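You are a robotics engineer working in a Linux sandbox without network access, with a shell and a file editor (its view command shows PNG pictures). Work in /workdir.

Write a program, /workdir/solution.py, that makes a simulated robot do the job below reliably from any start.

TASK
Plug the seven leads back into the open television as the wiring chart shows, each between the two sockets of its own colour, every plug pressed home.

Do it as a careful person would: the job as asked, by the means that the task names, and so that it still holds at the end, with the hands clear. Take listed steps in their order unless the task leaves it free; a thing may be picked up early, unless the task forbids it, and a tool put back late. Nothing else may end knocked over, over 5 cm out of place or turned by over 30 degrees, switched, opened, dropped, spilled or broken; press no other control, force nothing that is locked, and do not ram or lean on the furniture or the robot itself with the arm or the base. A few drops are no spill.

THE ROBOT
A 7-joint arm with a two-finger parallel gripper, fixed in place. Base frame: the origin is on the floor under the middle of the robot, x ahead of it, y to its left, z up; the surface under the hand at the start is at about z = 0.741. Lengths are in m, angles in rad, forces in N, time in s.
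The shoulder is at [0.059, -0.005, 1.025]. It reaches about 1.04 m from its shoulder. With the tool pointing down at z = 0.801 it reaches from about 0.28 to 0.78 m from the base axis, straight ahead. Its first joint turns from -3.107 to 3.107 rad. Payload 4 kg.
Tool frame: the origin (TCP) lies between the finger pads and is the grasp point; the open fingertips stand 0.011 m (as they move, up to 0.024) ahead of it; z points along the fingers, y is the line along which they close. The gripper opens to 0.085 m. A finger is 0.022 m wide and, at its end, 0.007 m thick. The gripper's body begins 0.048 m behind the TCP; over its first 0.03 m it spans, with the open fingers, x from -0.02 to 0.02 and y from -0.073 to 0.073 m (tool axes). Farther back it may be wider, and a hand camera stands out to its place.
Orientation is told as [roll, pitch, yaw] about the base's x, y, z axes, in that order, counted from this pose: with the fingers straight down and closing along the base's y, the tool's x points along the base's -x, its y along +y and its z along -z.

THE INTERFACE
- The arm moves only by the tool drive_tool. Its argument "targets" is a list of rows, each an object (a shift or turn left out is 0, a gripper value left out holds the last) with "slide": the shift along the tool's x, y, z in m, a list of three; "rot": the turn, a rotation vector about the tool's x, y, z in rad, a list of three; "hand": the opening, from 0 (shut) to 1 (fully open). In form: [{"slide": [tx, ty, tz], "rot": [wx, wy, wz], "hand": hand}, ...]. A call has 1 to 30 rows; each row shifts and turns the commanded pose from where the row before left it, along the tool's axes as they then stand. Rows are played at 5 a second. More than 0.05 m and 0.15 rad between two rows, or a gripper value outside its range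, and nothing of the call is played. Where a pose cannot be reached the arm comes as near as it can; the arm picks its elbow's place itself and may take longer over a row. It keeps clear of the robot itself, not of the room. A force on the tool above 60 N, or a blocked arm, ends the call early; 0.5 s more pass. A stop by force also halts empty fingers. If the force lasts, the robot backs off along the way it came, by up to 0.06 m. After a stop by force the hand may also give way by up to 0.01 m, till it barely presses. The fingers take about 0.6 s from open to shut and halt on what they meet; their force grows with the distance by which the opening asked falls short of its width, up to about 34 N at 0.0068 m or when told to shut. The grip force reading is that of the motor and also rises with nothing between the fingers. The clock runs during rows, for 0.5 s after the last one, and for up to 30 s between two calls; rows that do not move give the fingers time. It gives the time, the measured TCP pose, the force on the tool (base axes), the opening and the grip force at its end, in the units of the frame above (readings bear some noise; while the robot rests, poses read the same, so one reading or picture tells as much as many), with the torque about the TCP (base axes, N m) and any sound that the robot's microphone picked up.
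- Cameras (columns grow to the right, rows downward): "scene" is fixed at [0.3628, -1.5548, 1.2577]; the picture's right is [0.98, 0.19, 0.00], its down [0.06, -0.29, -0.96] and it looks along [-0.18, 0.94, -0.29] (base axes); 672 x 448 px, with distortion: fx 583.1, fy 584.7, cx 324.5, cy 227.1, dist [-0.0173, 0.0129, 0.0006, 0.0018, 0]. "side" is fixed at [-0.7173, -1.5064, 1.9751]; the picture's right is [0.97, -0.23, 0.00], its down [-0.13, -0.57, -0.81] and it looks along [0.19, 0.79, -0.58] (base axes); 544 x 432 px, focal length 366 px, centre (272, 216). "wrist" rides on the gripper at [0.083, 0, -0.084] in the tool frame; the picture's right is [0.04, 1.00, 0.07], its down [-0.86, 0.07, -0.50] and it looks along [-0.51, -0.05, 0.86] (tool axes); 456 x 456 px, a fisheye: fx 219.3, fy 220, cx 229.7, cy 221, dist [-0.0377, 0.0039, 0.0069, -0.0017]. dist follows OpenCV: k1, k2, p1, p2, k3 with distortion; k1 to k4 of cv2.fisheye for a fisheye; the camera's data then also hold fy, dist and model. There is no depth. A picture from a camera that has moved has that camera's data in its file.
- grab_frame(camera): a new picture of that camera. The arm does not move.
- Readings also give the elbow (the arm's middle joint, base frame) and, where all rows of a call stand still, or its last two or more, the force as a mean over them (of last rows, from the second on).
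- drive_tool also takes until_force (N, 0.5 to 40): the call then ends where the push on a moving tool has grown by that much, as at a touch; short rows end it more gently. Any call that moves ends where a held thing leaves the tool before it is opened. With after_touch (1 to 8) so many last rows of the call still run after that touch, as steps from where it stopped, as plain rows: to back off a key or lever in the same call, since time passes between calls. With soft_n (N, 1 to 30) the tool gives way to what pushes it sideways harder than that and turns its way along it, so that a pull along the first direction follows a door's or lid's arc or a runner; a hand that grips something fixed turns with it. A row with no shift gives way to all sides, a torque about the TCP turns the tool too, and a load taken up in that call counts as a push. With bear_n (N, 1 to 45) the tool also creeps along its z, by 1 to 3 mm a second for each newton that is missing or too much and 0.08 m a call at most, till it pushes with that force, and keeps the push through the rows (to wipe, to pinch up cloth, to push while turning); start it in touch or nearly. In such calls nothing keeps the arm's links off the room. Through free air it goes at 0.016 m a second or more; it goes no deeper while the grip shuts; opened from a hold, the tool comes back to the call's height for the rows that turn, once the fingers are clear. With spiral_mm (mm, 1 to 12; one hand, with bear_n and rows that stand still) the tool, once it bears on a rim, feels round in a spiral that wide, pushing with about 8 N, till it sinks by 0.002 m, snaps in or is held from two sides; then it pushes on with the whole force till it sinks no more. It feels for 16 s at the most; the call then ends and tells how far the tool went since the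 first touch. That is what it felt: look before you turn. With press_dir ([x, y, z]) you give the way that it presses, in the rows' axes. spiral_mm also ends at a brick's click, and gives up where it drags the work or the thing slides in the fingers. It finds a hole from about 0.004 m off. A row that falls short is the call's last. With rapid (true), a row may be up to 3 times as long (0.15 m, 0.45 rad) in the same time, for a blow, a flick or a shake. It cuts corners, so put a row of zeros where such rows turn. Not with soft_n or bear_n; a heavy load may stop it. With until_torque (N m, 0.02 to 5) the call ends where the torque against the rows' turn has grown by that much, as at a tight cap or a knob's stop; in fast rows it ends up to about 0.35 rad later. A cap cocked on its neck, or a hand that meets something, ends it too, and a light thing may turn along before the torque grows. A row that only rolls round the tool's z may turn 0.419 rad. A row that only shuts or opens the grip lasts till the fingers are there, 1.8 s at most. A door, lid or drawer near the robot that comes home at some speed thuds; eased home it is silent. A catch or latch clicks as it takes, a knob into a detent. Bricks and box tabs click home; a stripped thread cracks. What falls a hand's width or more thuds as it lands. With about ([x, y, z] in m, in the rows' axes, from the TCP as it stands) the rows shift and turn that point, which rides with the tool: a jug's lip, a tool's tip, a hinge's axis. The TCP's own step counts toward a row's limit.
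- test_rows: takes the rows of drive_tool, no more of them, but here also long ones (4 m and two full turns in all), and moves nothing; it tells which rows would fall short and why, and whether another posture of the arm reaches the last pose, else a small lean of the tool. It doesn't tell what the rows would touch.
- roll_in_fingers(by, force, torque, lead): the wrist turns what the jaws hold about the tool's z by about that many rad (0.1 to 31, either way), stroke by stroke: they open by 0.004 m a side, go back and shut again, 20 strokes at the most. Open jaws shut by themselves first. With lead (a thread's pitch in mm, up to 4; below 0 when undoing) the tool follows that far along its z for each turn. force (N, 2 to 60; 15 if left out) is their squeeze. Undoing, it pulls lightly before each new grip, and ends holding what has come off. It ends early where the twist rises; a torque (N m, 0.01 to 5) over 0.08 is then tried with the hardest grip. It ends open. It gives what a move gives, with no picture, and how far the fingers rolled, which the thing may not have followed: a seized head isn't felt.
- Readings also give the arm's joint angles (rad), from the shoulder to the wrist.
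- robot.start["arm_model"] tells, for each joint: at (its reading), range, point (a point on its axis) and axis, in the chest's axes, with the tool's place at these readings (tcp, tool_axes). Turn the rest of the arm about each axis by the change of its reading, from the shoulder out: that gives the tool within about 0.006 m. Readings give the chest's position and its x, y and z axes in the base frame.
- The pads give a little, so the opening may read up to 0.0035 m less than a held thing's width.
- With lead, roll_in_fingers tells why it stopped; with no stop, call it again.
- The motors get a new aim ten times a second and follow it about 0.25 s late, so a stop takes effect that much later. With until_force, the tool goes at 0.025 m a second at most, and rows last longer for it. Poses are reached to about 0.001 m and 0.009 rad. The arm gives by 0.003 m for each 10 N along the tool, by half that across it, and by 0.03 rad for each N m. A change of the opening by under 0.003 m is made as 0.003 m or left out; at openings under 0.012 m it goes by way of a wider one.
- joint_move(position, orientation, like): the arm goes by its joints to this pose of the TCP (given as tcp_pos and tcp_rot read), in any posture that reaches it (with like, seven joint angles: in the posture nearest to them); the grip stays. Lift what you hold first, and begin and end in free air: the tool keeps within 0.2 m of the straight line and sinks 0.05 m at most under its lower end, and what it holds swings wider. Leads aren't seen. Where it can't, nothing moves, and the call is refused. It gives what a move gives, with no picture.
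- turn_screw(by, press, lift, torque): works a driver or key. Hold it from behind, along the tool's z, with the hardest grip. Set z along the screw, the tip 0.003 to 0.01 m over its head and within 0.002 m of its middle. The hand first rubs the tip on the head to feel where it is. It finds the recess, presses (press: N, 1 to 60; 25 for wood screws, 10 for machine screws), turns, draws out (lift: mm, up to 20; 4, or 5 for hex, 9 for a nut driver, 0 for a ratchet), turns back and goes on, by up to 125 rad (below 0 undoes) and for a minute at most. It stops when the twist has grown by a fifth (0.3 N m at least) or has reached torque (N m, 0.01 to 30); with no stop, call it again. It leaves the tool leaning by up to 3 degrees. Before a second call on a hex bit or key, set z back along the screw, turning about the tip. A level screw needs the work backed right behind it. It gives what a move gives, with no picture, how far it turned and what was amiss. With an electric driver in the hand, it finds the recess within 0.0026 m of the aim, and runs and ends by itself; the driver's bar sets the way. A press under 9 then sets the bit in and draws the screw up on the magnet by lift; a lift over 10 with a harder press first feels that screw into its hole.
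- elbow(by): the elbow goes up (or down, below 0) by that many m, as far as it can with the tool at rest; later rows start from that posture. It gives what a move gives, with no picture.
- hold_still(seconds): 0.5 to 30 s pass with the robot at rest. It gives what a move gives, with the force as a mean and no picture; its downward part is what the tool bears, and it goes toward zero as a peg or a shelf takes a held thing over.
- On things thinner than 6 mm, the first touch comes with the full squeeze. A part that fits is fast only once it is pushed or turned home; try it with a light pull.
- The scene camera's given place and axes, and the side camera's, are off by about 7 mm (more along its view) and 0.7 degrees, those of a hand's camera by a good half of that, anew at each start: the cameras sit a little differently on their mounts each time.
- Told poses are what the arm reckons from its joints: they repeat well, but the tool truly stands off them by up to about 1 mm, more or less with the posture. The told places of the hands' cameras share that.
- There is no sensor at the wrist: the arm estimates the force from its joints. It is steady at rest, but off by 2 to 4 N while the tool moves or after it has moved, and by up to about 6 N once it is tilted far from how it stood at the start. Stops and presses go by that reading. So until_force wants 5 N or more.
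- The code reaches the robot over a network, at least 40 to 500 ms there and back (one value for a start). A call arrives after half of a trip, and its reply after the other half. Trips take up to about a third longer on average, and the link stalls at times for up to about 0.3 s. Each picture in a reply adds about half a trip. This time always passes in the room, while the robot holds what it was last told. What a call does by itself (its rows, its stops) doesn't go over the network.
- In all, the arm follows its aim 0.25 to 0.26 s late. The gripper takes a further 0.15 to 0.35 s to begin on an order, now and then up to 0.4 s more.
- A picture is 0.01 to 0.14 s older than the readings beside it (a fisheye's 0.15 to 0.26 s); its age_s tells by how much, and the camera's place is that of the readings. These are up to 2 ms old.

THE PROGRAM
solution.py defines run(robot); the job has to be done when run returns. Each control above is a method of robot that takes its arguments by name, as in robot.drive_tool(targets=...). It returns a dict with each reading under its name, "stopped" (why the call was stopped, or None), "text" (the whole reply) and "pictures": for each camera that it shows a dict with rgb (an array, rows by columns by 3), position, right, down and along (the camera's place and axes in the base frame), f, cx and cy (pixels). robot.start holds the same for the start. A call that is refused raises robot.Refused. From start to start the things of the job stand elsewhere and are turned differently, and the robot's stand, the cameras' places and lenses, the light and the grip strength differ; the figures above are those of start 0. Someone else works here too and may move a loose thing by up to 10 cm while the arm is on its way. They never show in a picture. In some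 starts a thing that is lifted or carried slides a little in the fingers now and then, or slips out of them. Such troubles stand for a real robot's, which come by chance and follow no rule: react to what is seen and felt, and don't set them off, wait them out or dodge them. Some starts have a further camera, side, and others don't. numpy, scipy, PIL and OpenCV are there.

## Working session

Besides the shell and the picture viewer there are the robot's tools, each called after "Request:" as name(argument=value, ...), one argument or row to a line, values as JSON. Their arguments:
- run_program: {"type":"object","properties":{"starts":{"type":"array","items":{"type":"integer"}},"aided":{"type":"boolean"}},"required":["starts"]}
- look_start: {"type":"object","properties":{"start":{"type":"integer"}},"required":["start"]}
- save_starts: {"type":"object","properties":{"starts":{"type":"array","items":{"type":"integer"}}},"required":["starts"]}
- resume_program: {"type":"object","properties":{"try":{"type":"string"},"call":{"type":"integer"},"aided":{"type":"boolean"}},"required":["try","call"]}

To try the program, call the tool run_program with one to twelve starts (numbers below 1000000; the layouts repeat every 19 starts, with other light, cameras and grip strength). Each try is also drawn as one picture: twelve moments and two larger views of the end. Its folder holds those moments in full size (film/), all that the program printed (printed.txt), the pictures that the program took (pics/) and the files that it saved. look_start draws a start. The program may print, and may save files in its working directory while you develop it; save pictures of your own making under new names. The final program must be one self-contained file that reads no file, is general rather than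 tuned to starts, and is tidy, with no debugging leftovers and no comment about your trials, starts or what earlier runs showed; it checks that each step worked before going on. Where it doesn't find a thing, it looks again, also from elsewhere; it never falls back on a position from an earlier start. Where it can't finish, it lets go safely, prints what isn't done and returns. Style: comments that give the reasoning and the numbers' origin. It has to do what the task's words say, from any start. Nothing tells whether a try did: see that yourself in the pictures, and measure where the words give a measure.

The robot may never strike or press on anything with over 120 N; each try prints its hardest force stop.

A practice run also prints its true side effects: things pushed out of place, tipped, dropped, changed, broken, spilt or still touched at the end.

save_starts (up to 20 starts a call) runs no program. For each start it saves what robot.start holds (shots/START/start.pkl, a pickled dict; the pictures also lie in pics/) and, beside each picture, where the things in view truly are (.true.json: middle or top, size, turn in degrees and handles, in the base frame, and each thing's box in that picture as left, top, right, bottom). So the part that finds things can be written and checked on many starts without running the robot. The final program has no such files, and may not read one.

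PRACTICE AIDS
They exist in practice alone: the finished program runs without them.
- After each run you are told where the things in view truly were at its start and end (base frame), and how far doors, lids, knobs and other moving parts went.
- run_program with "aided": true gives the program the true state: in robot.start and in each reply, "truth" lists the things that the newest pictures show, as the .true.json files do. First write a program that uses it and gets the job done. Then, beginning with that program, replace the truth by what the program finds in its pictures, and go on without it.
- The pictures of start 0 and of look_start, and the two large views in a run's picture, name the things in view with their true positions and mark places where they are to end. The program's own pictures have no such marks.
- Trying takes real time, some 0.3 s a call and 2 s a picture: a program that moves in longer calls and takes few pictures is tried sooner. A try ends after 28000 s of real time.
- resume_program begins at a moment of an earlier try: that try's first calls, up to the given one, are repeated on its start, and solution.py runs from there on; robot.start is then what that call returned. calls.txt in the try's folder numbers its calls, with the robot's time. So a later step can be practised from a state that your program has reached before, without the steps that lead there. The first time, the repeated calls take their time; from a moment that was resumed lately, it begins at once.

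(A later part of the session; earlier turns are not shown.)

View /workdir/v/m.png

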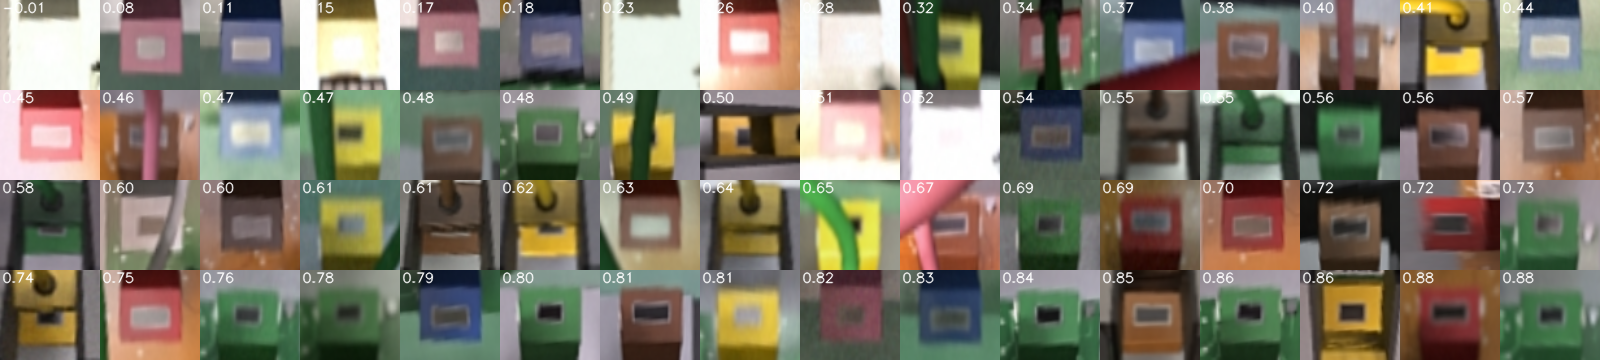

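```bash
cd /workdir; ls; wc -l src/*.py; cat src/p7_job.py
```

```text
__pycache__
ba.py
base.py
build.py
core.py
d.py
dev.py
e1.py
e2.py
e3.py
e4.py
e5.py
e6.py
e7.py
ed.py
ld.sh
lg.sh
lint.py
ls.sh
mkx.py
mkx2.py
mont.py
pics
pl.py
pp.py
pr.py
rf.py
rs.sh
runs
shots
solution.py
src
src_v1
src_v2
src_v3
src_v4
src_v5
src_v6
src_v7
src_v8
src_v9
start0
t1.py
t10.py
t11.py
t12.py
t13.py
t14.py
t15.py
t16.py
t17.py
t18.py
t19.py
t2.py
t20.py
t21.py
t22.py
t23.py
t24.py
t25.py
t26.py
t27.py
t28.py
t29.py
t3.py
t30.py
t31.py
t32.py
t33.py
t34.py
t35.py
t36.py
t37.py
t38.py
t39.py
t4.py
t40.py
t41.py
t42.py
t43.py
t44.py
t45.py
t46.py
t47.py
t48.py
t49.py
t5.py
t50.py
t51.py
t52.py
t53.py
t54.py
t55.py
t56.py
t57.py
t58.py
t59.py
t6.py
t60.py
t61.py
t62.py
t63.py
t64.py
t65.py
t66.py
t7.py
t8.py
t9.py
v
   229 src/p1_model.py
   279 src/p2_scene.py
   593 src/p3_plugs.py
   230 src/p4_arm.py
   632 src/p5_plan.py
   271 src/p6_job.py
   410 src/p7_job.py
    51 src/wrap.py
    16 src/x1.py
    19 src/x2.py
     3 src/x3.py
    19 src/x36.py
  2752 total
# ---------------------------------------------------------------------------
# Pressing a plug home
# ---------------------------------------------------------------------------

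# Arm and grip together give about this much for each newton, downward and sideways.
GIVE_DOWN, GIVE_ASIDE = 0.45 * MM, 0.2 * MM


class Insertion:
    """Feels for a slot with the held plug and presses it in until it snaps.

    The plug is lifted between tries: dragged over the socket, it would pivot in the fingers.
    """

    def __init__(self, arm, home, held):
        self.arm, self.home, self.down = arm, home, home.R[:, 0]
        # The hand's pose that has the plug's tip in the slot's mouth.
        self.top = (home * held.inverse()).shifted(-TIP_LENGTH * self.down)
        self.unloaded = arm.force
        arm.sounds = ''

    @property
    def snapped(self):
        return 'snap' in self.arm.sounds

    @property
    def depth(self):
        return (self.arm.pose.p - self.top.p) @ self.down

    @property
    def load(self):
        return (self.unloaded - self.arm.force) @ self.down

    def slide(self, by):
        """Shifts the arm's aim, which under load lies ahead of where the hand is."""
        return self.arm.drive([{'slide': (by @ self.arm.pose.R).tolist()}])

    def touch(self, aim):
        """Sets the plug down with about 7 N, by aiming 3 mm too deep."""
        self.arm.follow([aim.shifted(-0.007 * self.down), aim.shifted(-0.003 * self.down)], 0.1)
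        self.unloaded = self.arm.force
        self.arm.follow([aim.shifted(0.003 * self.down)], 0.07)

    def lift(self):
        self.slide(-(max(self.load, 0) * GIVE_DOWN + max(self.depth, 0) + 0.006) * self.down)

    def find_level(self):
        """Feels the socket's top beside the slot: pictures tell a held plug's length least well."""
        self.top = self.top.shifted(-0.003 * self.down)
        for _ in range(6):
            self.touch(self.top.shifted(0.006 * self.home.R[:, 2]))
            depth = self.depth
            self.top = self.top.shifted(depth * self.down)
            DBG('   level', depth * 1e3, self.arm.force - self.unloaded)
            if depth < 1.5 * MM:
                self.lift()
            if abs(depth) < 1.0 * MM:
                return
        raise Setback('its socket is not to be felt')

    def rock(self):
        """Rocks the plug by 5 degrees each way about the slot's mouth, to free it if wedged."""
        here, mouth = self.arm.pose, self.home.out((BODY_HALF[0], 0, 0))
        spins = [turn(angle * here.R[:, 1]) for angle in (0, 0.04, 0.085, 0, -0.085, -0.04, 0)]
        self.arm.drive(as_rows([Pose(mouth + R @ (here.p - mouth), R @ here.R) for R in spins]))

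    def push(self):
        """Pushes harder, 4 N at a time, for as long as the plug gives way. Returns the load.

        A slot resists like a spring, with up to 45 N at 4 mm, and then takes the plug in.
        """
        start, rocked = self.arm.pose.p, False
        for step in range(16):
            DBG('    push', (self.arm.pose.p - self.top.p) @ self.home.R * 1e3, (self.arm.force - self.unloaded) @ self.home.R, self.snapped)
            if self.load > (14 if self.snapped else 48) or self.depth > TIP_LENGTH + 1.5 * MM:
                break
            due = min(0.2 + 0.3 * step, 3) * MM
            if not self.snapped and (MM < self.depth < due and not rocked
                                     or self.load > 27 and self.depth > 2.5 * MM):
                self.rock()
                rocked = True
            # A hand that strays farther than it sinks is tipping the plug over on the socket.
            strayed = np.linalg.norm(np.cross(self.arm.pose.p - start, self.down))
            if not self.snapped and (self.depth < due or strayed > max(self.depth, 2 * MM)):
                break
            # Giving way to the sideways force lets the slot centre the plug. Beyond the 1.5 mm
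            # that its mouth can guide, that would only tip the plug in the fingers.
            aside = np.clip(self.arm.force - self.unloaded + self.load * self.down, -8, 8)
            if not self.slide(0.002 * self.down + 0.7 * (strayed < 1.5 * MM) * GIVE_ASIDE * aside):
                break
        return self.load

    def push_afresh(self, width):
        """Half way in, a plug stands by itself. A fresh grip, higher up, takes out any wedging."""
        self.slide(-max(self.load, 0) * GIVE_DOWN * self.down)
        self.arm.grip(width + 0.008)
        self.slide((0.003 - self.depth) * self.down)
        self.arm.grip(0)
        self.slide(0.003 * self.down)
        self.push()

    def attempt(self, width, doubt):
        """Tries the likeliest places for the slot; whether the plug snapped in."""
        DBGS('press', top=self.top, home=self.home)
        self.find_level()
        # The aim is least sure in the direction of the lean, which the camera looks along.
        pads = unit(self.top.R[:, 1] - (self.top.R[:, 1] @ self.down) * self.down)
        grid = plane_grid(7 * MM, 5 * MM, 0.25 * MM)
        chance = np.exp(-np.hypot(grid[..., 0] / 1.2, grid[..., 1] / 0.7) / MM / np.sqrt(doubt))
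        offsets = grid @ np.array([np.cross(pads, self.down), pads, self.down])
        for _ in range(12):
            self.touch(self.top.shifted(offsets.reshape(-1, 3)[cv2.blur(chance, (9, 9)).argmax()]))
            tried = self.arm.pose.p - self.top.p - self.depth * self.down
            DBG('   feel', tried @ self.home.R * 1e3, self.depth * 1e3)
            load = self.push()
            if not self.snapped and self.depth > 4 * MM:
                self.push_afresh(width)
            DBGS('pushed', pose=self.arm.pose, snapped=self.snapped, top=self.top)
            if self.snapped:
                self.slide(-max(self.load, 0) * GIVE_DOWN * self.down)
                return True
            # After a hard or a deep push the plug may sit differently in the fingers.
            shaken = load > 20 or self.depth > 2.5 * MM
            self.top = self.top.shifted(0.3 * self.depth * self.down)
            self.lift()
            if shaken:
                break
            chance /= 1 + (1.4 * MM / (np.linalg.norm(offsets - tried, axis=-1) + 0.2 * MM)) ** 6
        return False


# ---------------------------------------------------------------------------
# The job
# ---------------------------------------------------------------------------

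class Job:
    def __init__(self, robot):
        self.arm = Arm(robot)
        self.scout = Scout(self.arm)
        self.trail = []         # the hand's way since it last took hold of something
        self.turns_left = 42    # three for each plug; beyond that, more turns only add tangles

    @property
    def room(self):
        return self.scout.room

    def prepare(self, planner):
        """Looks closely at a lead's plugs, until the best plan is for one that has been seen."""
        lead, inspected = planner.lead, []
        if not lead.loose:
            lead.mirages = []
            raise Setback('it is not to be seen')
        while True:
            unseen = [plug for plug in lead.loose if plug not in inspected]
            plan = planner.plan() if inspected or len(unseen) > 1 else None
            if plan and plan.grasp.plug in inspected:
                return plan
            if not unseen:
                lead.moved()
                raise Setback('there is no way to take its plug')
            inspected.append(self.scout.inspect(lead, plan.grasp.plug if plan else unseen[0]))

    def lower_onto(self, lead, grasp):
        """Lowers the open hand round a plug, and returns where the plug then is.

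        The hand's back may press on the cord and shift the plug, so it is watched on the way.
        """
        arm, plug, tool = self.arm, grasp.plug, grasp.tool
        for height in (0.02, 0, 0, 0):
            arm.follow([tool.shifted(height * UP)], 0.3, 8)
            misfit, seen = track_plug(self.scout.look(), lead.paint, self.room.tv, plug)
            DBG('   near', height, misfit, (seen.p - plug.p) * 1e3, DBGypr(self.room.tv.inverse() * seen), bool(arm.state['stopped']), (arm.pose.p - tool.p) * 1e3, DBGT(lead.name, seen))
            DBGS('near', name=lead.name, guess=plug, plug=seen, h=height, seated=list(lead.seated))
            if misfit > 0.8:
                raise Setback('its plug went out of sight')
            plug = seen
            spin = turn(rotvec(shortest_turn(grasp.plug.R[:, 0], plug.R[:, 0])) * UP)
            tool = Pose(plug.p + spin @ (grasp.tool.p - grasp.plug.p), spin @ grasp.tool.R)
            tool.p[2] = grasp.tool.p[2]
            if height:
                arm.follow([tool.shifted(height * UP)], 0.3)
            elif np.all(np.array(arm.pose.gap(tool)) < (2 * MM, 0.09)):
                break
        return plug

    def take(self, lead, grasp):
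        """Takes hold of a plug or its cord. Returns the grasp as it came out."""
        arm = self.arm
        if grasp.tail:
            # A cord on the ground is only caught by fingertips that bear on the ground.
            arm.follow([grasp.tool.shifted(-0.002 * UP)], 0.3, 8)
        else:
            plug = self.lower_onto(lead, grasp)
            grasp = grasp._replace(plug=plug, held=arm.pose.inverse() * plug)
        arm.grip(0)
        DBG('   width', arm.opening, 'wanted', grasp.width, arm.force)
        DBGS('took', view=grasp.tail and arm.look() and 0)
        if not arm.holds or not grasp.tail and arm.opening < 3 * CORD_RADIUS:
            raise Setback('the fingers missed it')
        self.trail = [arm.pose]
        return grasp._replace(tool=arm.pose)

    def firm_up(self, lead, grasp):
        """Makes sure that the pads lie flat on a pair of faces, and looks how the plug sits."""
        widths = 2 * BODY_HALF[1:]
        if np.abs(self.arm.opening - widths).min() > MM:
            self.arm.drive([{}] * 10)       # a skewed plug may need a moment to turn flat
        off = np.abs(self.arm.opening - widths)
        if off.min() > 1.5 * MM:
            raise Setback('the pads did not close flat on its plug')
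        faces = off.argmin()
        grasp = grasp._replace(held=squared_up(grasp.held, 1 + faces), width=widths[faces],
                               swivel=grasp.held.R[1, 0])
        return self.look_in_hand(lead, grasp, 1, 0)

    def look_in_hand(self, lead, grasp, doubt, noise):
        """The grasp with the plug's pose looked at anew, if it has swivelled or slid by 'noise'."""
        if abs(self.arm.opening - grasp.width) > 2.5 * MM:
            raise Setback('its plug slipped in the fingers')
        seen = fit_held(self.arm.look(), lead.paint, grasp.held, grasp.swivel, doubt)
        DBG('   held', grasp.held.into(seen.p) * 1e3, np.degrees(rotvec(grasp.held.R.T @ seen.R)), self.arm.opening, DBGT(lead.name, self.arm.pose * seen))
        DBGS('held', name=lead.name, guess=grasp.held, seen=seen)
        moved = grasp.held.gap(seen)[0] > noise or abs(seen.R[1, 0] - grasp.held.R[1, 0]) > 0.02
        return grasp._replace(held=seen) if moved else grasp

    def carry(self, plan, held):
        """Takes the held plug to just over its place, ready to stop if the lead is caught."""
        arm = self.arm
        # The television starts to slide at about 12 N; a corner of it weighs 17 N.
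        guards = (32 if plan.pinned else 15, None, 18)
        for path, guard in zip(plan.route(arm.pose, held, plan.home), guards):
            self.trail += in_steps([arm.pose] + path, 0.02, 0.06)
            if path and not arm.follow(path, 0.4, guard):
                DBG('   carry stop', arm.state['stopped'], arm.force, arm.opening, arm.joints)
                raise Setback('the lead was held back or lost on the way')
            if plan.pinned:
                self.scout.level_tv()

    def lay_down(self, lead, plan, held):
        self.carry(plan, held)
        self.arm.follow([plan.home * held.inverse()], 0.3, 6)
        # It has been laid as well as can be, so from there even a poor plan is worth a try.
        lead.misses, lead.detour = lead.misses + 1, 1.5 * DETOUR
        lead.moved(filter(None, (plan.home.nudged([plan.grasp.tail, 0, 0, 0, 0, 0]), plan.lying)))

    def plug_in(self, planner, plan, grasp):
        """Brings the held plug to a socket and presses it home."""
        lead = planner.lead
        distance, angle = grasp.held.gap(plan.grasp.held)
        if distance > 0.004 or angle > 0.15:
            plan = planner.plan_on(planner.to_sockets([grasp]))
            DBGP(plan, self.room.tv)
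            if plan is None:
                raise Setback('its plug sits badly in the fingers')
        lead.moved()
        self.carry(plan, grasp.held)
        for doubt in (1, 3, 4):
            self.arm.follow([(plan.home * grasp.held.inverse()).shifted(HOVER * UP)], 0.3)
            # Seen from the cord's side, a plug stands out poorly against its socket.
            noise = 1.5 * MM if grasp.held.R[0, 0] > 0 else 3 * MM
            grasp = self.look_in_hand(lead, grasp, doubt, noise / doubt)
            if Insertion(self.arm, plan.home, grasp.held).attempt(grasp.width, doubt):
                lead.seated.append(plan.socket)
                lead.moved([plan.lying] if plan.lying else [])
                lead.misses, lead.detour, lead.mirages = 0, DETOUR, []
                return
        raise Setback('its plug did not snap in')

    def put_aside(self, planner, grasp):
        """Lays a plug that cannot go on where it is easy to take again, or else where it was."""
        arm, lead = self.arm, planner.lead
        plan = arm.holds and not arm.state['stopped'] and planner.plan_on(
            planner.to_ground([grasp._replace(tool=arm.pose)]))
        lead.moved()
        DBGP(plan or None, self.room.tv)
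        with contextlib.suppress(Setback):
            if plan:
                self.lay_down(lead, plan, grasp.held)
        if arm.holds and not lead.loose:
            reached = np.argmin([np.dot(pose.gap(arm.pose), (1, 0.2)) for pose in self.trail])
            arm.follow([pose.shifted(0.01 * UP) for pose in self.trail[reached::-1]], 0.4, 30)
            if arm.pose.gap(self.trail[0])[0] < 0.02:
                arm.follow(self.trail[:1], 0.3, 6)

    def ways_up(self, lead):
        """Paths from here up to travelling height, each of which sheds a cord in another way."""
        room, low = self.room, self.arm.pose
        top, across = room.above(low), unit(np.cross(UP, low.R[:, 1]))
        cord_side = np.sign(low.into(room.tv.out(SOCKETS[lead.sockets]))[:, 1].sum())

        def turned(sway, yaw):
            """Coming upright drops a cord that lies on a finger; turning unwinds one."""
            R = turn(yaw * UP) @ top.R
            return [Pose(low.toward(top, 0.35).p + sway * lean_of(low), R), Pose(top.p, R)]

        def dipped(side):
            """A finger's knuckle holds a cord like a barb, until it is dipped by 30 degrees."""
            pose = Pose(low.p + 0.01 * UP, turn(0.5 * side * across) @ low.R)
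            lacking = max(0.003 - min(room.hand_clearance(pose, self.arm.opening)), 0)
            return [pose.shifted(lacking * UP), Pose(top.p, pose.R)]

        return [turned(0.02, 0), dipped(cord_side), turned(0, 1.5), turned(0, -1.5),
                turned(-0.08, 0), dipped(-cord_side), turned(0, 3), turned(0, -3)]

    def let_go(self, lead):
        """Opens the fingers and draws them out of the cords.

        The hand backs out along its lean and then rises. Wherever it feels a pull, it goes back
        and tries another way.
        """
        arm, room = self.arm, self.room
        arm.grip(max(arm.opening, 0.012) + 0.01)
        for out, up in ((0.03, 0.01), (0.03, 0.022), (0.02, 0.03), (0.01, 0.035)):
            low = arm.pose.shifted(out * lean_of(arm.pose) + up * UP)
            clear = min(room.hand_clearance(low, arm.opening)) > 0.004
            if clear and arm.margin_from_here([low], room) > 0:
                break
        arm.follow([low], 0.5, 10)
        low = arm.pose
        # 8 N is just over the force reading's error. A second round opens wider and pulls harder.
        rounds = ((None, 8), (0.045, 12))
        for (opening, guard), path in itertools.product(rounds, self.ways_up(lead)):
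            if room.passable([low] + path) and arm.margin_from_here(path, room) > -0.05:
                if opening:
                    arm.grip(opening)
                arm.follow(path, 0.5, guard)
                if not arm.state['stopped']:
                    break
                DBG('   snag', rotvec(path[0].R @ low.R.T) @ room.tv.R, arm.force, self.room.tv.into(arm.pose.p))
                DBGS('snag', view=arm.look() and 0)
                arm.follow([low], 0.5)
        arm.rise(room)

    def take_turn(self, planner):
        """Takes one loose plug of a lead to its socket, or to a better place to take it from."""
        lead, leads = planner.lead, self.scout.leads
        plan = self.prepare(planner)
        DBGP(plan, self.room.tv)
        DBGS('state', tv=self.room.tv, leads={x.name: (list(x.seated), list(x.loose), x.misses) for x in self.scout.leads}, cords={x.name: x.cord and list(x.cord) for x in self.scout.leads})
        # If taking it from here fails, laying it elsewhere becomes the better bet.
        lead.detour *= 0.7
        self.arm.grip(plan.grasp.opening)
        self.room.furnish(leads)
        if not self.arm.get_ready(path_of(plan), self.room):
            raise Setback('the arm did not get over its plug')
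        self.room.furnish(leads, lead, lead.loose)
        touching = [other for other in leads if other is not lead and np.linalg.norm(
            lead.course[:, None] - other.course, axis=-1).min(initial=1) < 0.015]
        grasp = None
        try:
            grasp = self.take(lead, plan.grasp)
            lead.loose.remove(plan.grasp.plug)
            if plan.socket is None:
                self.lay_down(lead, plan, grasp.held)
            else:
                grasp = self.firm_up(lead, grasp)
                self.plug_in(planner, plan, grasp)
        except Setback:
            if grasp:
                self.put_aside(planner, grasp)
            raise
        finally:
            self.let_go(lead)
            for other in touching:
                other.moved()

    def wire_lead(self, wanted):
        """Gives a lead up to nine turns for each plug, clearing the television of strays first."""
        patience = 9
        while patience and self.turns_left and not wanted.done:
            self.turns_left -= 1
            patience, seated = patience - 1, len(wanted.seated)
            DBG('==', wanted.name, len(wanted.seated), 't', self.arm.state['time_s'], DBGN())
            self.scout.follow_tv()
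            self.scout.search()
            lead = self.scout.stray() or wanted
            planner = Planner(self.arm, self.room, self.scout.leads, lead, lead is not wanted)
            try:
                self.take_turn(planner)
            except (Setback, np.linalg.LinAlgError) as setback:     # a fit to nothing is singular
                print(f'{lead.name} lead: {setback}')
                lead.misses += 1
            if len(wanted.seated) > seated:
                patience = 9
            if 'pop' in self.arm.sounds:
                self.arm.sounds = ''
                self.scout.check_sockets()

    def wire(self):
        """Gives each lead its turns, then checks all sockets; three times round at the most."""
        for _ in range(3):
            for lead in self.scout.leads:
                self.wire_lead(lead)
            self.scout.check_sockets()
            if all(lead.done for lead in self.scout.leads) or not self.turns_left:
                break


def run(robot):
    """Does the job, and says what is left undone if it cannot finish."""
    job = Job(robot)
    try:
        job.scout.survey()
        job.wire()
    except (Setback, robot.Refused) as trouble:
        print(f'Giving up: {trouble}')
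    done = [lead.name for lead in job.scout.leads if lead.done]
    missing = [name for name in COLOURS if name not in done]
    print(f'Not plugged in at both ends: {", ".join(missing)}' if missing
          else 'All seven leads are plugged in.')
```

```bash
cd /workdir; cat src/p5_plan.py
```

```text
# ---------------------------------------------------------------------------
# Planning
# ---------------------------------------------------------------------------

# Heights over the sockets: the empty hand travels over the finished leads, and a carried lead's
# free plug clears the seated plugs.
TRAVEL_HEIGHT, CARRY_HEIGHT = 0.17, 0.25
# A finished lead arches this high over its plugs: a 0.22 m cord across about 0.1 m.
ARCH_HEIGHT = 0.08
# A plug is brought to a stand this far over the place where it is to go.
HOVER = 0.03


def arch(a, b, bulge):
    angle = np.linspace(0, np.pi, 13)[:, None]
    return a + (b - a) * (1 - np.cos(angle)) / 2 + bulge * np.sin(angle)


def passing(a, b, points):
    """Seen from above, how far the line from a to b passes from some points."""
    offsets = np.linspace(a, b, 30)[:, None] - points
    return np.linalg.norm(offsets[..., :2], axis=-1).min(initial=1)


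def upright(R):
    return shortest_turn(R[:, 2], -UP) @ R


def lean_of(pose):
    """The level direction in which the hand leans, fading out under 20 degrees of lean."""
    across = unit(np.cross(UP, pose.R[:, 1]))
    return np.clip(-3 * pose.R[:, 2] @ across, -1, 1) * across


def eased(pose):
    """The hand turned as suits the wrist up high: pointing down, and outward when far out."""
    tilt = np.clip(2.5 * (np.hypot(*pose.p[:2]) - 0.55), 0, 0.7)
    z = np.sin(tilt) * heading(azimuth(pose.p)) - np.cos(tilt) * UP
    return Pose(pose.p, shortest_turn(-UP, z) @ upright(pose.R))


class Room:
    """What the hand and arm have to keep off: bench, television, chart, plugs and cords."""

    CELL, HALF = 2 * MM, np.array([0.5, 0.8])

    def __init__(self, tv, chart):
        self.chart = chart
        self.bench = tv     # where the television first lay, which tells where the bench ends
        self.hull = np.vstack([box_surface(*box, 0.03) for box in hand_boxes(0.04)])
        self.lay_tv(tv)

    def lay_tv(self, tv):
        self.tv, self.bare = tv, np.float32(ground_height(plane_grid(*self.HALF, self.CELL), tv))
        self.furnish([])

    def furnish(self, leads, in_hand=None, without=()):
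        """Puts in the leads, but not the cord of the one in hand, nor the plugs 'without'."""
        heights, cords, strewn = self.bare.copy(), [np.zeros((0, 3))], [np.zeros((0, 3))]
        for lead in leads:
            plugs = [self.tv.inverse() * plug for plug in lead.loose if plug not in without]
            if lead.done:
                cords.append(arch(*(SOCKETS[lead.sockets] + 0.03 * UP), ARCH_HEIGHT * UP))
            elif lead.cord and lead is not in_hand:
                (cords if lead.seated else strewn).append(self.tv.into(lead.cord.points))
            elif lead.seated and plugs and lead is not in_hand:
                # With one end loose the arch is lower, and may have fallen to either side.
                a, b = SOCKETS[lead.seated[0]] + 0.045 * UP, plugs[0].out((-0.03, 0, 0))
                aside = 0.03 * unit(np.cross(b - a, UP))
                cords += [arch(a, b, 0.04 * UP + k * aside) for k in (-1, 0, 1)]
            # A seated plug stands 20 mm high; its boot and the stiff end of the cord add 10.
            plugs += [Pose(SOCKETS[k] + 0.02 * UP, attitude(0, np.pi / 2)) for k in lead.seated]
            for plug in plugs:
                corners = plug.out(CORNERS * BODY_HALF)
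                outline = cv2.convexHull(np.round(self._cells(corners)).astype(np.int32))
                cv2.fillConvexPoly(heights, outline, float(corners[:, 2].max()))
        for points in map(finely, strewn[1:]):
            # Pads may graze a cord on the ground, as long as they do not get it between them.
            cells = self._index(points)
            tops = np.maximum(points[:, 2] - 2 * MM, self.bare[cells] + 3 * MM)
            np.maximum.at(heights, cells, tops)
        self.heights = cv2.dilate(np.maximum(heights, self.bare), np.ones((3, 3)))
        self.arches, self.strewn = self.tv.out(np.vstack(cords)), self.tv.out(np.vstack(strewn))

    def _cells(self, local):
        return ((local[..., :2] + self.HALF) / self.CELL)[..., ::-1]

    def _index(self, local):
        j, i = np.moveaxis(np.round(self._cells(local)).astype(int), -1, 0)
        return np.clip(i, 0, self.bare.shape[0] - 1), np.clip(j, 0, self.bare.shape[1] - 1)

    def air_under(self, points):
        local = self.tv.into(points)
        return local[..., 2] - self.heights[self._index(local)]

    def air_under_cord(self, points):
        """As air_under, but with no leads, and with no bench in front of the television."""
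        local = self.tv.into(points)
        air = local[..., 2] - self.bare[self._index(local)]
        return np.where(self.bench.into(points)[..., 0] < -0.155, np.maximum(air, CORD_RADIUS), air)

    def off_chart(self, points):
        """Distance to the wedge that the chart and its stand make, or to the wall behind it."""
        local = self.chart.into(points)
        behind = (points - self.chart.p) @ unit(self.chart.R[:, 0] * (1, 1, 0)) - 0.2
        wedge = np.max([local[..., 2], np.abs(local[..., 1]) - CHART_HALF_WIDTH,
                        local[..., 0] - CHART_HEIGHT, behind], 0)
        return np.minimum(wedge, 0.42 - self.tv.into(points)[..., 0])

    def arm_clearance(self, joints, tool):
        """For each posture, how far the links from elbow to hand (5 cm radius) keep off things."""
        elbow, wrist, flange = joints[:, 3], joints[:, 5], tool.out((0, 0, -0.2))
        points = np.stack([elbow + s * (wrist - elbow) for s in (0, 0.25, 0.5, 0.75, 1)]
                          + [(wrist + flange) / 2], 1)
        return np.minimum(self.air_under(points), self.off_chart(points)).min(1) - 0.06

    def hand_clearance(self, tool, opening):
        """How far the pads, and the rest of the hand, keep off things."""
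        pads, rest = (tool.out(points) for points in hand_points(round(opening, 3)))
        return (self.air_under(pads).min(),
                min(self.air_under(rest).min(), self.off_chart(tool.out(self.hull)).min() - 0.008))

    def passable(self, path):
        """Whether the hand stays off the chart all along a path."""
        points = np.array([pose.out(self.hull) for pose in in_steps(path, 0.03, 0.2)])
        return self.off_chart(points).min() > 0.01

    def brushing(self, path):
        """The share of an arch by which the hand presses into finished leads along a path."""
        boxes = hand_boxes(0.03) + np.array([-0.008, 0.008])[:, None]
        touched = np.zeros(len(self.arches), bool)
        for pose in in_steps(path, 0.02, 0.2):
            local = pose.into(self.arches)[:, None]
            touched |= ((local > boxes[:, 0]) & (local < boxes[:, 1])).all(-1).any(-1)
        return touched.sum() / 13

    def raised(self, pose):
        lowest = self.tv.into(pose.out(self.hull))[:, 2].min()
        return pose.shifted(max(TRAVEL_HEIGHT - lowest, 0) * UP)

    def above(self, pose):
        """The pose at travelling height from which the hand comes down to this one."""
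        top = self.raised(eased(pose))
        for _ in range(10):
            if self.off_chart(top.out(self.hull)).min() < 0.03:
                top = top.shifted(-0.02 * self.tv.R[:, 0])
        return top

    def way(self, a, b):
        """From a to b: straight where that is well clear of everything, else over the top."""
        points = np.array([pose.out(self.hull) for pose in in_steps([a, b], 0.03, 0.2)])
        distance, angle = a.gap(b)
        if distance < 0.25 and angle < 0.8 and self.air_under(points).min() > 0.02 \
                and not self.brushing([a, b]):
            return [b]
        return [self.above(a), self.above(b), b]


@functools.lru_cache(maxsize=None)
def hand_points(opening):
    boxes = hand_boxes(opening)
    return (np.vstack([box_surface(*box, 0.004) for box in boxes[:2]]),
            np.vstack([box_surface(*box, 0.01) for box in boxes[2:]]))


# The hand's pose for taking a plug, the pose of what it then holds in the tool frame, the width
# that the pads close on, how far they open for it, how far behind the plug they take the cord, and
# by what angle the plug pointed toward one of them as they closed.
Grasp = collections.namedtuple('Grasp', 'cost plug tool held width opening tail swivel',
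                               defaults=(0, 0))


def opening_for(tool, width, room):
    """The wider of two openings with which the hand fits round a plug or a cord, or None.

    A plug may roll as the hand comes down, so both leave room for its 22 mm diagonal.
    """
    if room.hand_clearance(tool, width)[0] > 0.5 * MM:
        for opening in (0.034, 0.027) if width > 0.01 else (0.024, 0.016):
            pads, rest = room.hand_clearance(tool, opening)
            if pads > 0.5 * MM and rest > 0.005:
                return opening
    return None


def hand_behind(plug, face, width, camera, slant, skew, swivel, rise):
    """The hand's pose on a plug: slanted against its axis toward a face, skewed about that axis,
    swivelled to the side, and with the middle of the fingertips 'rise' over the axis.
    """
    up = turn(skew * plug.R[:, 0]) @ face
    along = turn(swivel * up) @ plug.R[:, 0]
    z = np.cos(slant) * along - np.sin(slant) * up
    x = camera * (np.sin(slant) * along + np.cos(slant) * up)
    # The leading corner of a pad (11 mm from its middle) stays 2.5 mm short of the body's
    # front, which comes to rest on the socket.
    end = plug.p + (BODY_HALF[0] - 0.0025 - 0.011 * np.sin(slant)) * along + rise * up
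    return Pose(end - fingertip(width) * z, np.array([x, np.cross(z, x), z]).T)


def grasps(plug, room, spans):
    """Ways to take a plug from behind, by either pair of its faces, fit for plugging it in.

    The hand slants against the plug's axis: enough to keep its back off the ground now, and as
    little as may be, since it leans by as much over the socket. Up to 48 degrees the camera has
    room under it there; for a steeper slant the camera has to be on the side of the cord.
    """
    along = plug.R[:, 0]
    level = unit(UP - along[2] * along)
    for closing, side, (camera, least, most) in itertools.product(
            (1, 2), (1, -1), ((1, 18, 33), (1, 36, 48), (-1, 45, 66))):
        face, width = side * plug.R[:, 3 - closing], 2 * BODY_HALF[closing]
        roll = np.arctan2(np.cross(face, level) @ along, face @ level)
        if abs(roll) > np.radians(65) and along[2] > -0.8:
            continue
        # The closing pads turn a plug flat, most readily onto its broad faces, so the hand need
        # not roll fully. The lower they reach past its axis, the less it can pivot between them.
        play = 0.25 if closing == 1 else 0.5
        skews = {np.clip(roll, -limit, limit) for limit in np.linspace(0, play, 4)}
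        # A plug taken askew may stay so, which the camera cannot tell from the side of the cord.
        swivels = (0, 0.22, -0.22) if camera > 0 else (0, 0.1, -0.1)
        options = sorted(
            ((slant / 0.52) ** 2 + 2 * (skew / play) ** 2 + 2 * bool(swivel), slant, skew, swivel)
            for slant in np.radians(range(least, most + 1, 3))
            for skew in skews for swivel in swivels)
        best = None
        for cost, slant, skew, swivel in options:
            for rise in np.arange(np.floor(11 * np.cos(slant) - 1.5), -2.5, -1) * MM:
                tool = hand_behind(plug, face, width, camera, slant, skew, swivel, rise)
                promising = (best is None or cost < best.cost) and spans(tool)
                opening = promising and opening_for(tool, width, room)
                if not opening:
                    break
                total = cost + (rise / 0.006 + np.sin(slant) / 2) ** 2 + 1.0 * (opening < 0.03)
                if best is None or total < best.cost:
                    held = squared_up(tool.inverse() * plug, closing)
                    best = Grasp(total, plug, tool, held, width, opening)
        if best:
            yield best


def hand_over(place, yaw, tilt, width, dip):
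    """The hand's pose from above, with the fingertips 'dip' under a place."""
    hand = eased(Pose(place, tool_axes((0, 0, yaw)))).nudged([0, 0, 0, 0, tilt, 0])
    return hand.shifted(-dip * UP - fingertip(width) * hand.R[:, 2])


def hauls(plug, room):
    """Ways to take a plug from above, only to lay it somewhere better."""
    options = sorted(
        (150 * ahead + (swivel / 0.35) ** 2 * (1 + min(plug.R[2, 0], 0)) + abs(tilt)
         + 500 * (0.005 - dip), ahead, swivel, tilt, dip)
        for ahead, swivel, tilt, dip in itertools.product(
            (0, 0.005, 0.01), (0, 0.3, -0.3, 0.6, -0.6), (0, 0.35, -0.35), (0.005, 0.003, 0.001)))
    width = 2 * BODY_HALF[2]
    for flip in (0, np.pi):
        for cost, ahead, swivel, tilt, dip in options:
            yaw = azimuth(plug.R[:, 0]) + swivel + flip
            tool = hand_over(plug.out((ahead, 0, 0)), yaw, tilt, width, dip)
            opening = opening_for(tool, width, room)
            if opening:
                yield Grasp(cost, plug, tool, tool.inverse() * plug, width, opening)
                break


def pinches(plug, cord, room):
    """Ways to take the cord behind a plug that is hidden, or that the hand cannot get at."""
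    ends = np.linalg.norm(cord.points[[0, -1]] - plug.p, axis=1)
    points, evidence = (values[::1 if ends[0] < ends[1] else -1] for values in cord)
    width = 2 * CORD_RADIUS
    for k, flip in itertools.product((2, 3, 4, 6, 8, 10, 12), (0, np.pi)):
        spot, air = pointing(points[k], points[k - 1] - points[k + 1]), room.air_under(points[k])
        if abs(air) < 0.006:        # within the trace's error of the ground
            spot = spot.shifted((CORD_RADIUS - air) * UP)
        cost = 0.5 + 0.25 * k + 8 * spot.R[2, 0] ** 4 + 10 * max(0.3 - evidence[k], 0)
        for dip, tilt in itertools.product((0.008, 0.004, 0.001), (0, 0.35, -0.35)):
            tool = hand_over(spot.p, azimuth(spot.R[:, 0]) + flip, tilt, width, dip)
            opening = opening_for(tool, width, room)
            # A finished lead must not get between the pads as well.
            if opening and np.linalg.norm(room.arches - tool.p, axis=1).min(initial=1) > 0.025:
                yield Grasp(cost + abs(tilt), plug, tool, tool.inverse() * spot, width, opening,
                            k * LINK + BOOT_LENGTH + BODY_HALF[0])
                break


def seat(tv, socket, flip):
    """A plug's pose when it is home; it fits either way round."""
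    return tv * Pose(SOCKETS[socket] + BODY_HALF[0] * UP, attitude(flip * np.pi, np.pi / 2))


def both_ways(angle):
    """A turn the short way round and the long."""
    short = wrap(angle)
    return short, short - np.copysign(2 * np.pi, short)


def awkwardness(lying, room):
    """How badly a place suits a loose plug. It should be even, on the bench (which may end 2 cm
    in front of the television), in easy reach and away from the chart.
    """
    patch = lying.p + plane_grid(0.03, 0.03, 0.005) @ turn(azimuth(lying.R[:, 0]) * UP).T
< truncated lines 301-357 >
...ap(azimuth(plug.R[:, 0]) - azimuth(plug.p - anchor)), -0.55, 0.55) * UP)
    for angle in np.radians(range(0, 360, 12)):
        way = Pose(anchor, turn(angle * UP))
        edge, lying = settled(way, 0, room)
        place = way.nudged([length - 0.015, 0, 0, 0, 0, 0])
        if edge > length - 0.045:       # the cord does not reach down to the bench
            place = way.nudged([0.16, 0, 0, 0, 0, 0])
            lying = put_on_ground(place.nudged([0, 0, 0, 0, 0.3, 0]), room)
        cost = max(awkwardness(place, room), awkwardness(lying, room))
        cost += 100 * max(0.04 - passing(anchor, place.p, room.arches), 0)
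        yield cost + 3.0 * (lying.gap(plug)[0] < 0.025), place, Pose(lying.p, askew @ lying.R)


def berths(near, room):
    """(cost, pose): where a free lead can be laid out beside the television, by one plug."""
    for (x, yaw), y, side in itertools.product(((0.16, 0), (0.2, 0), (-0.06, np.pi)),
                                               np.arange(0.27, 0.42, 0.02), (1, -1)):
        lying = room.bench * Pose((x, side * y, BENCH_Z + BODY_HALF[2]), turn(yaw * UP))
        ends = lying.out([(0.03, 0, 0), (-0.28, 0, 0)])
        free = min(passing(*ends, room.strewn), np.abs(room.tv.into(ends)[:, 1]).min() - TV_HALF[1])
        yield (5 * np.linalg.norm(lying.p - near) + 120 * max(0.04 - free, 0)
               + awkwardness(lying, room)), lying


def pinning_corner(lead, tv):
    """The corner of the television that rests on a lead's cord, or None.

    Such a lead has a plug on the bench to either side of the corner. Its cord may bend by a
    centimetre, so for a line that only grazes the corner, the television's tilt decides.
    """
    if len(lead.loose) < 2 or lead.loose[0].gap(lead.loose[1])[0] > lead.paint.length + 0.05:
        return None
    line = tv.into(np.linspace(lead.loose[0].p, lead.loose[1].p, 30))
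    raised = tilted(tv) & (line[:, :2] @ tv.R[2, :2] > 0)
    under = (TV_HALF - np.abs(line[:, :2])).min(1) > np.where(raised, -0.01, 0.01)
    if under.any() and line[:, 2].max() < BENCH_Z / 2:
        return tv.out(np.copysign((*TV_HALF, BENCH_Z), line[under].mean(0)))
    return None


def holding(held, place, R):
    """The hand's pose that has the held plug at a place."""
    return Pose(place - R @ held.p, R)


def free_route(start, held, home, room, trail, corner, landing, yaw):
    """The hand's way with a lead whose other plug lies at 'trail' and is to land at 'landing'.

    Returns three stretches: lifting the lead, swinging it over and laying it down.
    """
    def aloft(place, height, share):
        place = place + (height - room.tv.into(place)[2]) * UP
        return holding(held, place, eased(Pose(place, turn(share * yaw * UP) @ start.R)).R)

    # Rising toward the lead's other end peels it off the bench instead of dragging it about.
    plug = (start * held).p
    top = plug + 0.45 * (trail - plug)
    top[:2] = unit(top[:2]) * np.clip(np.hypot(*top[:2]), 0.3, 0.75)
    lift = [start.shifted(0.02 * UP)]
    if corner is not None:
        # A level pull would drag the television along. Drawn up over the corner that rests on it,
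        # the cord takes the corner's weight and slips off it.
        top = corner + 0.06 * unit((corner - room.tv.p) * (1, 1, 0))
        lift.append(aloft(corner + 0.3 * (plug - corner), 0.05, 0))
    lift.append(aloft(top, CARRY_HEIGHT, 0))
    # The stiff cord loops out behind a plug: its far tip hangs 0.06 m back and 0.2 m down.
    end = home * held.inverse()
    touch = landing + 0.06 * unit((upright(end.R) @ held.R[:, 0]) * (1, 1, 0)) + 0.2 * UP
    swing = [aloft(top + s * (touch - top), CARRY_HEIGHT, s) for s in (0.25, 0.5, 0.75, 1)]
    swing.append(aloft(touch, room.tv.into(touch)[2], 1))
    # Coming down early leaves the free plug where it landed; the level end draws the cord straight.
    over = home.p + HOVER * UP
    low = over + 0.3 * (landing - over) * (1, 1, 0) + 0.03 * UP
    lay = [holding(held, low, swing[-1].toward(end, 0.7).R), holding(held, over, end.R)]
    return lift, swing, lay


def tethered_route(start, held, home, anchor, orbit, yaw, tail):
    """The hand's way with a plug on its cord round the seated one, in the same three stretches.

    On the way the plug comes within 0.12 m of it, so that the cord arches clear of the boards.
    A hand that holds the cord, with a tail hanging from it, comes closer in and goes higher.
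    """
    end = home * held.inverse()
    plug, over = (start * held).p - anchor, home.p + HOVER * UP - anchor
    close = np.array([0.12, 0.11 - 0.015 * abs(orbit)]) * (1 - tail / CORD_LENGTH)
    radii, high = (np.hypot(*plug[:2]), *close, np.hypot(*over[:2])), 0.075 + 0.25 * tail
    unturned = Pose(start.p, turn(-yaw * UP) @ end.R)
    route = []
    for s in np.linspace(0.125, 1, 8):
        radius = np.interp(s, (0, 0.3, 0.6, 1), radii)
        height = np.interp(s, (0, 0.25, 0.875, 1), (plug[2] + 0.025, high, high, over[2]))
        progress = np.interp(s, (0.15, 0.875), (0, 1))
        R = turn(progress * yaw * UP) @ start.toward(unturned, s).R
        place = anchor + radius * heading(azimuth(plug) + progress * orbit) + height * UP
        route.append(holding(held, place, R))
    return [start.shifted(0.02 * UP)], [], route


# A plug's way to the pose 'home': in a socket or, with no socket, on the ground. 'lying' is where
# the lead's other plug will then lie, if it is free; 'pinned' that the television is on the cord.
Plan = collections.namedtuple('Plan', 'cost grasp socket home lying route pinned')

# Costs only rank plans. They are scaled so that a slight drawback counts about 1, and a good plan
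# comes to under 5. Laying a plug down elsewhere is priced above all sound ways of plugging it in.
DETOUR = 12


def path_of(plan):
    """All the hand's way, from over the plug to its place and up again."""
    tool, end = plan.grasp.tool, plan.home * plan.grasp.held.inverse()
    route = sum(plan.route(tool, plan.grasp.held, plan.home), [])
    return [tool.shifted(0.06 * UP), tool] + route + [end, end.shifted(0.04 * UP)]


def far_end(plug):
    """Where the other plug of a straight lead lies."""
    return plug.nudged([-CORD_LENGTH - 0.028, 0, 0, 0, 0, np.pi])


class Planner:
    """Chooses how the next plug of one lead is taken and where it goes."""

    def __init__(self, arm, room, leads, lead, only_aside=False):
        self.arm, self.room, self.leads, self.lead = arm, room, leads, lead
        self.only_aside, self.drapes = only_aside, {}

    def routes(self, cost, grasp, socket, home, drape=None):
        """The plans that bring a grasped plug to a pose, one for each way of turning."""
        lead, tool, end = self.lead, grasp.tool, home * grasp.held.inverse()
        # A lead that lies across this one slides off where the lifted cord is steep, but is
        # carried along on the level stretch behind the held plug.
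        cost += grasp.cost + sum(100 * max(0.13 - np.linalg.norm(place - tool.p), 0)
                                 for place in lead.burdens)
        for yaw in both_ways(azimuth(upright(end.R)[:, 0]) - azimuth(upright(tool.R)[:, 0])):
            plan = Plan(cost + 0.2 * abs(yaw), grasp, socket, home, None, None, False)
            if lead.seated:
                anchor = self.room.tv.out(SOCKETS[lead.seated[0]])
                for orbit in both_ways(azimuth(home.p - anchor) - azimuth(tool.p - anchor)):
                    # An arch swung round is twisted by twice that angle, less the plug's turn.
                    twist = ((2 * orbit - yaw) / 4) ** 2 + 3 * max(abs(orbit) - np.pi, 0)
                    yield plan._replace(cost=plan.cost + twist, route=functools.partial(
                        tethered_route, anchor=anchor, orbit=orbit, yaw=yaw, tail=grasp.tail))
            else:
                others = [other.p for other in lead.loose if other is not grasp.plug]
                trail = others[0] if others else (tool * grasp.held).out((-CORD_LENGTH / 2, 0, 0))
                corner = pinning_corner(lead, self.room.tv)
                route = functools.partial(free_route, room=self.room, trail=trail, corner=corner,
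                                          landing=drape.landing, yaw=yaw)
                yield plan._replace(lying=drape.lying, route=route, pinned=corner is not None)

    def forecast(self, first, lying):
        """What it will cost to plug in the second plug from where it is to lie.

        Since that is only roughly known, it counts half.
        """
        later = copy.copy(self.lead)
        later.moved([lying])
        later.seated, later.misses = [first], 0
        leads = [later if lead is self.lead else lead for lead in self.leads]
        sequel = Planner(self.arm, copy.copy(self.room), leads, later).direct_plan()
        return 0.5 * (min(sequel.cost, DETOUR) if sequel else DETOUR) - 3

    def drape(self, first, fall):
        """The best way to lay the lead out from a first socket, the second plug's turn included."""
        if (first, fall) not in self.drapes:
            second = sum(self.lead.sockets) - first
            drape = min(drapes(first, second, fall, self.room), key=lambda way: way.cost)
            if drape.cost < DETOUR:
                drape = drape._replace(cost=drape.cost + self.forecast(first, drape.lying))
            self.drapes[first, fall] = drape
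        return self.drapes[first, fall]

    def to_sockets(self, ways):
        tv, free = self.room.tv, [k for k in self.lead.sockets if k not in self.lead.seated]
        for socket, grasp, flip in itertools.product(free, ways, (0, 1)):
            home = seat(tv, socket, flip)
            if self.lead.seated:
                yield from self.routes(0, grasp, socket, home)
                continue
            pointing = (home * grasp.held.inverse()).R[:, 2] @ tv.R[:, 0]
            falls = [fall for fall in (1, -1) if fall * pointing > -0.1]
            drape = max((self.drape(socket, fall) for fall in falls), key=lambda way: way.cost)
            yield from self.routes(drape.cost + len(falls) - 1, grasp, socket, home, drape)

    def laid(self, grasp, place):
        """The pose in which to let go of what is held, for the plug to lie at a place."""
        taken = grasp.tool * grasp.held if grasp.tail else grasp.plug
        _, pitch, roll = Rotation.from_matrix(taken.R).as_euler('ZYX')
        flatter = np.clip(pitch, 0, 0.3 if grasp.tail else 0.5)
        R = attitude(azimuth(place.R[:, 0]), np.clip(flatter, pitch - 0.6, pitch + 0.6), roll)
        home = put_on_ground(Pose(place.out((-0.9 * grasp.tail, 0, 0)), R), self.room)
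        pads, rest = self.room.hand_clearance(home * grasp.held.inverse(), grasp.width + 0.01)
        lacking = 0.002 - min(pads, rest - 0.003)       # the height that the opened hand needs
        return home.shifted(np.clip(lacking, 0.002 + 0.2 * grasp.tail, 0.04) * UP)

    def to_ground(self, ways):
        """Plans that lay a plug where it is easy to take."""
        lead, room, round_anchor = self.lead, self.room, []
        if ways and lead.seated:
            first = lead.seated[0]
            found = perches(ways[0].plug, first, lead.paint.length, room)
            for cost, place, lying in sorted(found, key=lambda perch: perch[0])[:12]:
                round_anchor.append((cost + self.forecast(first, lying), place))
        for grasp in ways:
            places = [(cost + 3.0 * (place.gap(grasp.plug)[0] < 0.04), place)
                      for cost, place in round_anchor or berths(grasp.tool.p, room)]
            for cost, place in sorted(places, key=lambda place: place[0])[:8]:
                drape = Drape(0, far_end(place).out((0.045, 0, 0)), far_end(place))
                home = self.laid(grasp, place)
                yield from self.routes(lead.detour + cost, grasp, None, home, drape)

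    def choose(self, plans, margin_of):
        """The cheapest plan that the hand has room for and the arm can follow, or None."""
        room, misses, best = self.room, self.lead.misses, None
        # What has failed is not simply done again: each miss blurs the costs some more.
        random = np.random.default_rng(misses)
        blur = collections.defaultdict(lambda: random.uniform(0, min(0.7 * misses, 4)))
        plans = [plan._replace(cost=plan.cost + blur[id(plan.grasp)] + blur[id(plan.home)])
                 for plan in plans]
        for plan in sorted(plans, key=lambda plan: plan.cost)[:300]:
            if best and plan.cost > best.cost - 0.1:
                break
            path = path_of(plan)
            if room.hand_clearance(path[-2], plan.grasp.width + 0.01)[1] < 0.003:
                continue
            cost = plan.cost + 2 * room.brushing(path)
            if (best is None or cost < best.cost) and room.passable(path):
                margin = margin_of(path)
                cost += 15 * max(0.2 - margin, 0)
                if margin > 0.04 and (best is None or cost < best.cost):
                    best = plan._replace(cost=cost)
        return best

    def firm_grasps(self):
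        lead, ways = self.lead, []
        for plug in [] if lead.hidden else lead.loose:
            self.room.furnish(self.leads, lead, [plug])
            ways += grasps(plug, self.room, self.arm.kinematics.spans)
        return self.in_reach(ways)

    def all_grasps(self):
        lead, ways = self.lead, []
        for plug in lead.loose:
            self.room.furnish(self.leads, lead)
            if lead.cord and pinning_corner(lead, self.room.tv) is None:
                ways += pinches(plug, lead.cord, self.room)
            self.room.furnish(self.leads, lead, [plug])
            ways += [] if lead.hidden else hauls(plug, self.room)
        return self.firm_grasps() + self.in_reach(ways)

    def in_reach(self, ways):
        self.room.furnish(self.leads, self.lead, self.lead.loose)
        return [way for way in ways if self.arm.postures_for([way.tool], self.room)]

    def best_margin(self, path):
        return max([-1] + [margin for margin, _ in self.arm.postures_for(path, self.room)])

    def direct_plan(self):
        return self.choose(self.to_sockets(self.firm_grasps()), self.best_margin)

    def plan(self):
        """The best plan for the empty hand, or None."""
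        # Freeing a pinned lead shifts the sockets, which then have to be looked at anew.
        pinned = pinning_corner(self.lead, self.room.tv) is not None
        direct = None if self.only_aside or pinned else self.direct_plan()
        if direct and direct.cost < self.lead.detour:
            return direct
        detour = self.choose(self.to_ground(self.all_grasps()), self.best_margin)
        return min(filter(None, (direct, detour)), key=lambda plan: plan.cost, default=None)

    def plan_on(self, plans):
        """The best of these plans for the hand that already holds the plug, or None."""
        return self.choose(plans, lambda path: self.arm.margin_from_here(path[2:], self.room))
```

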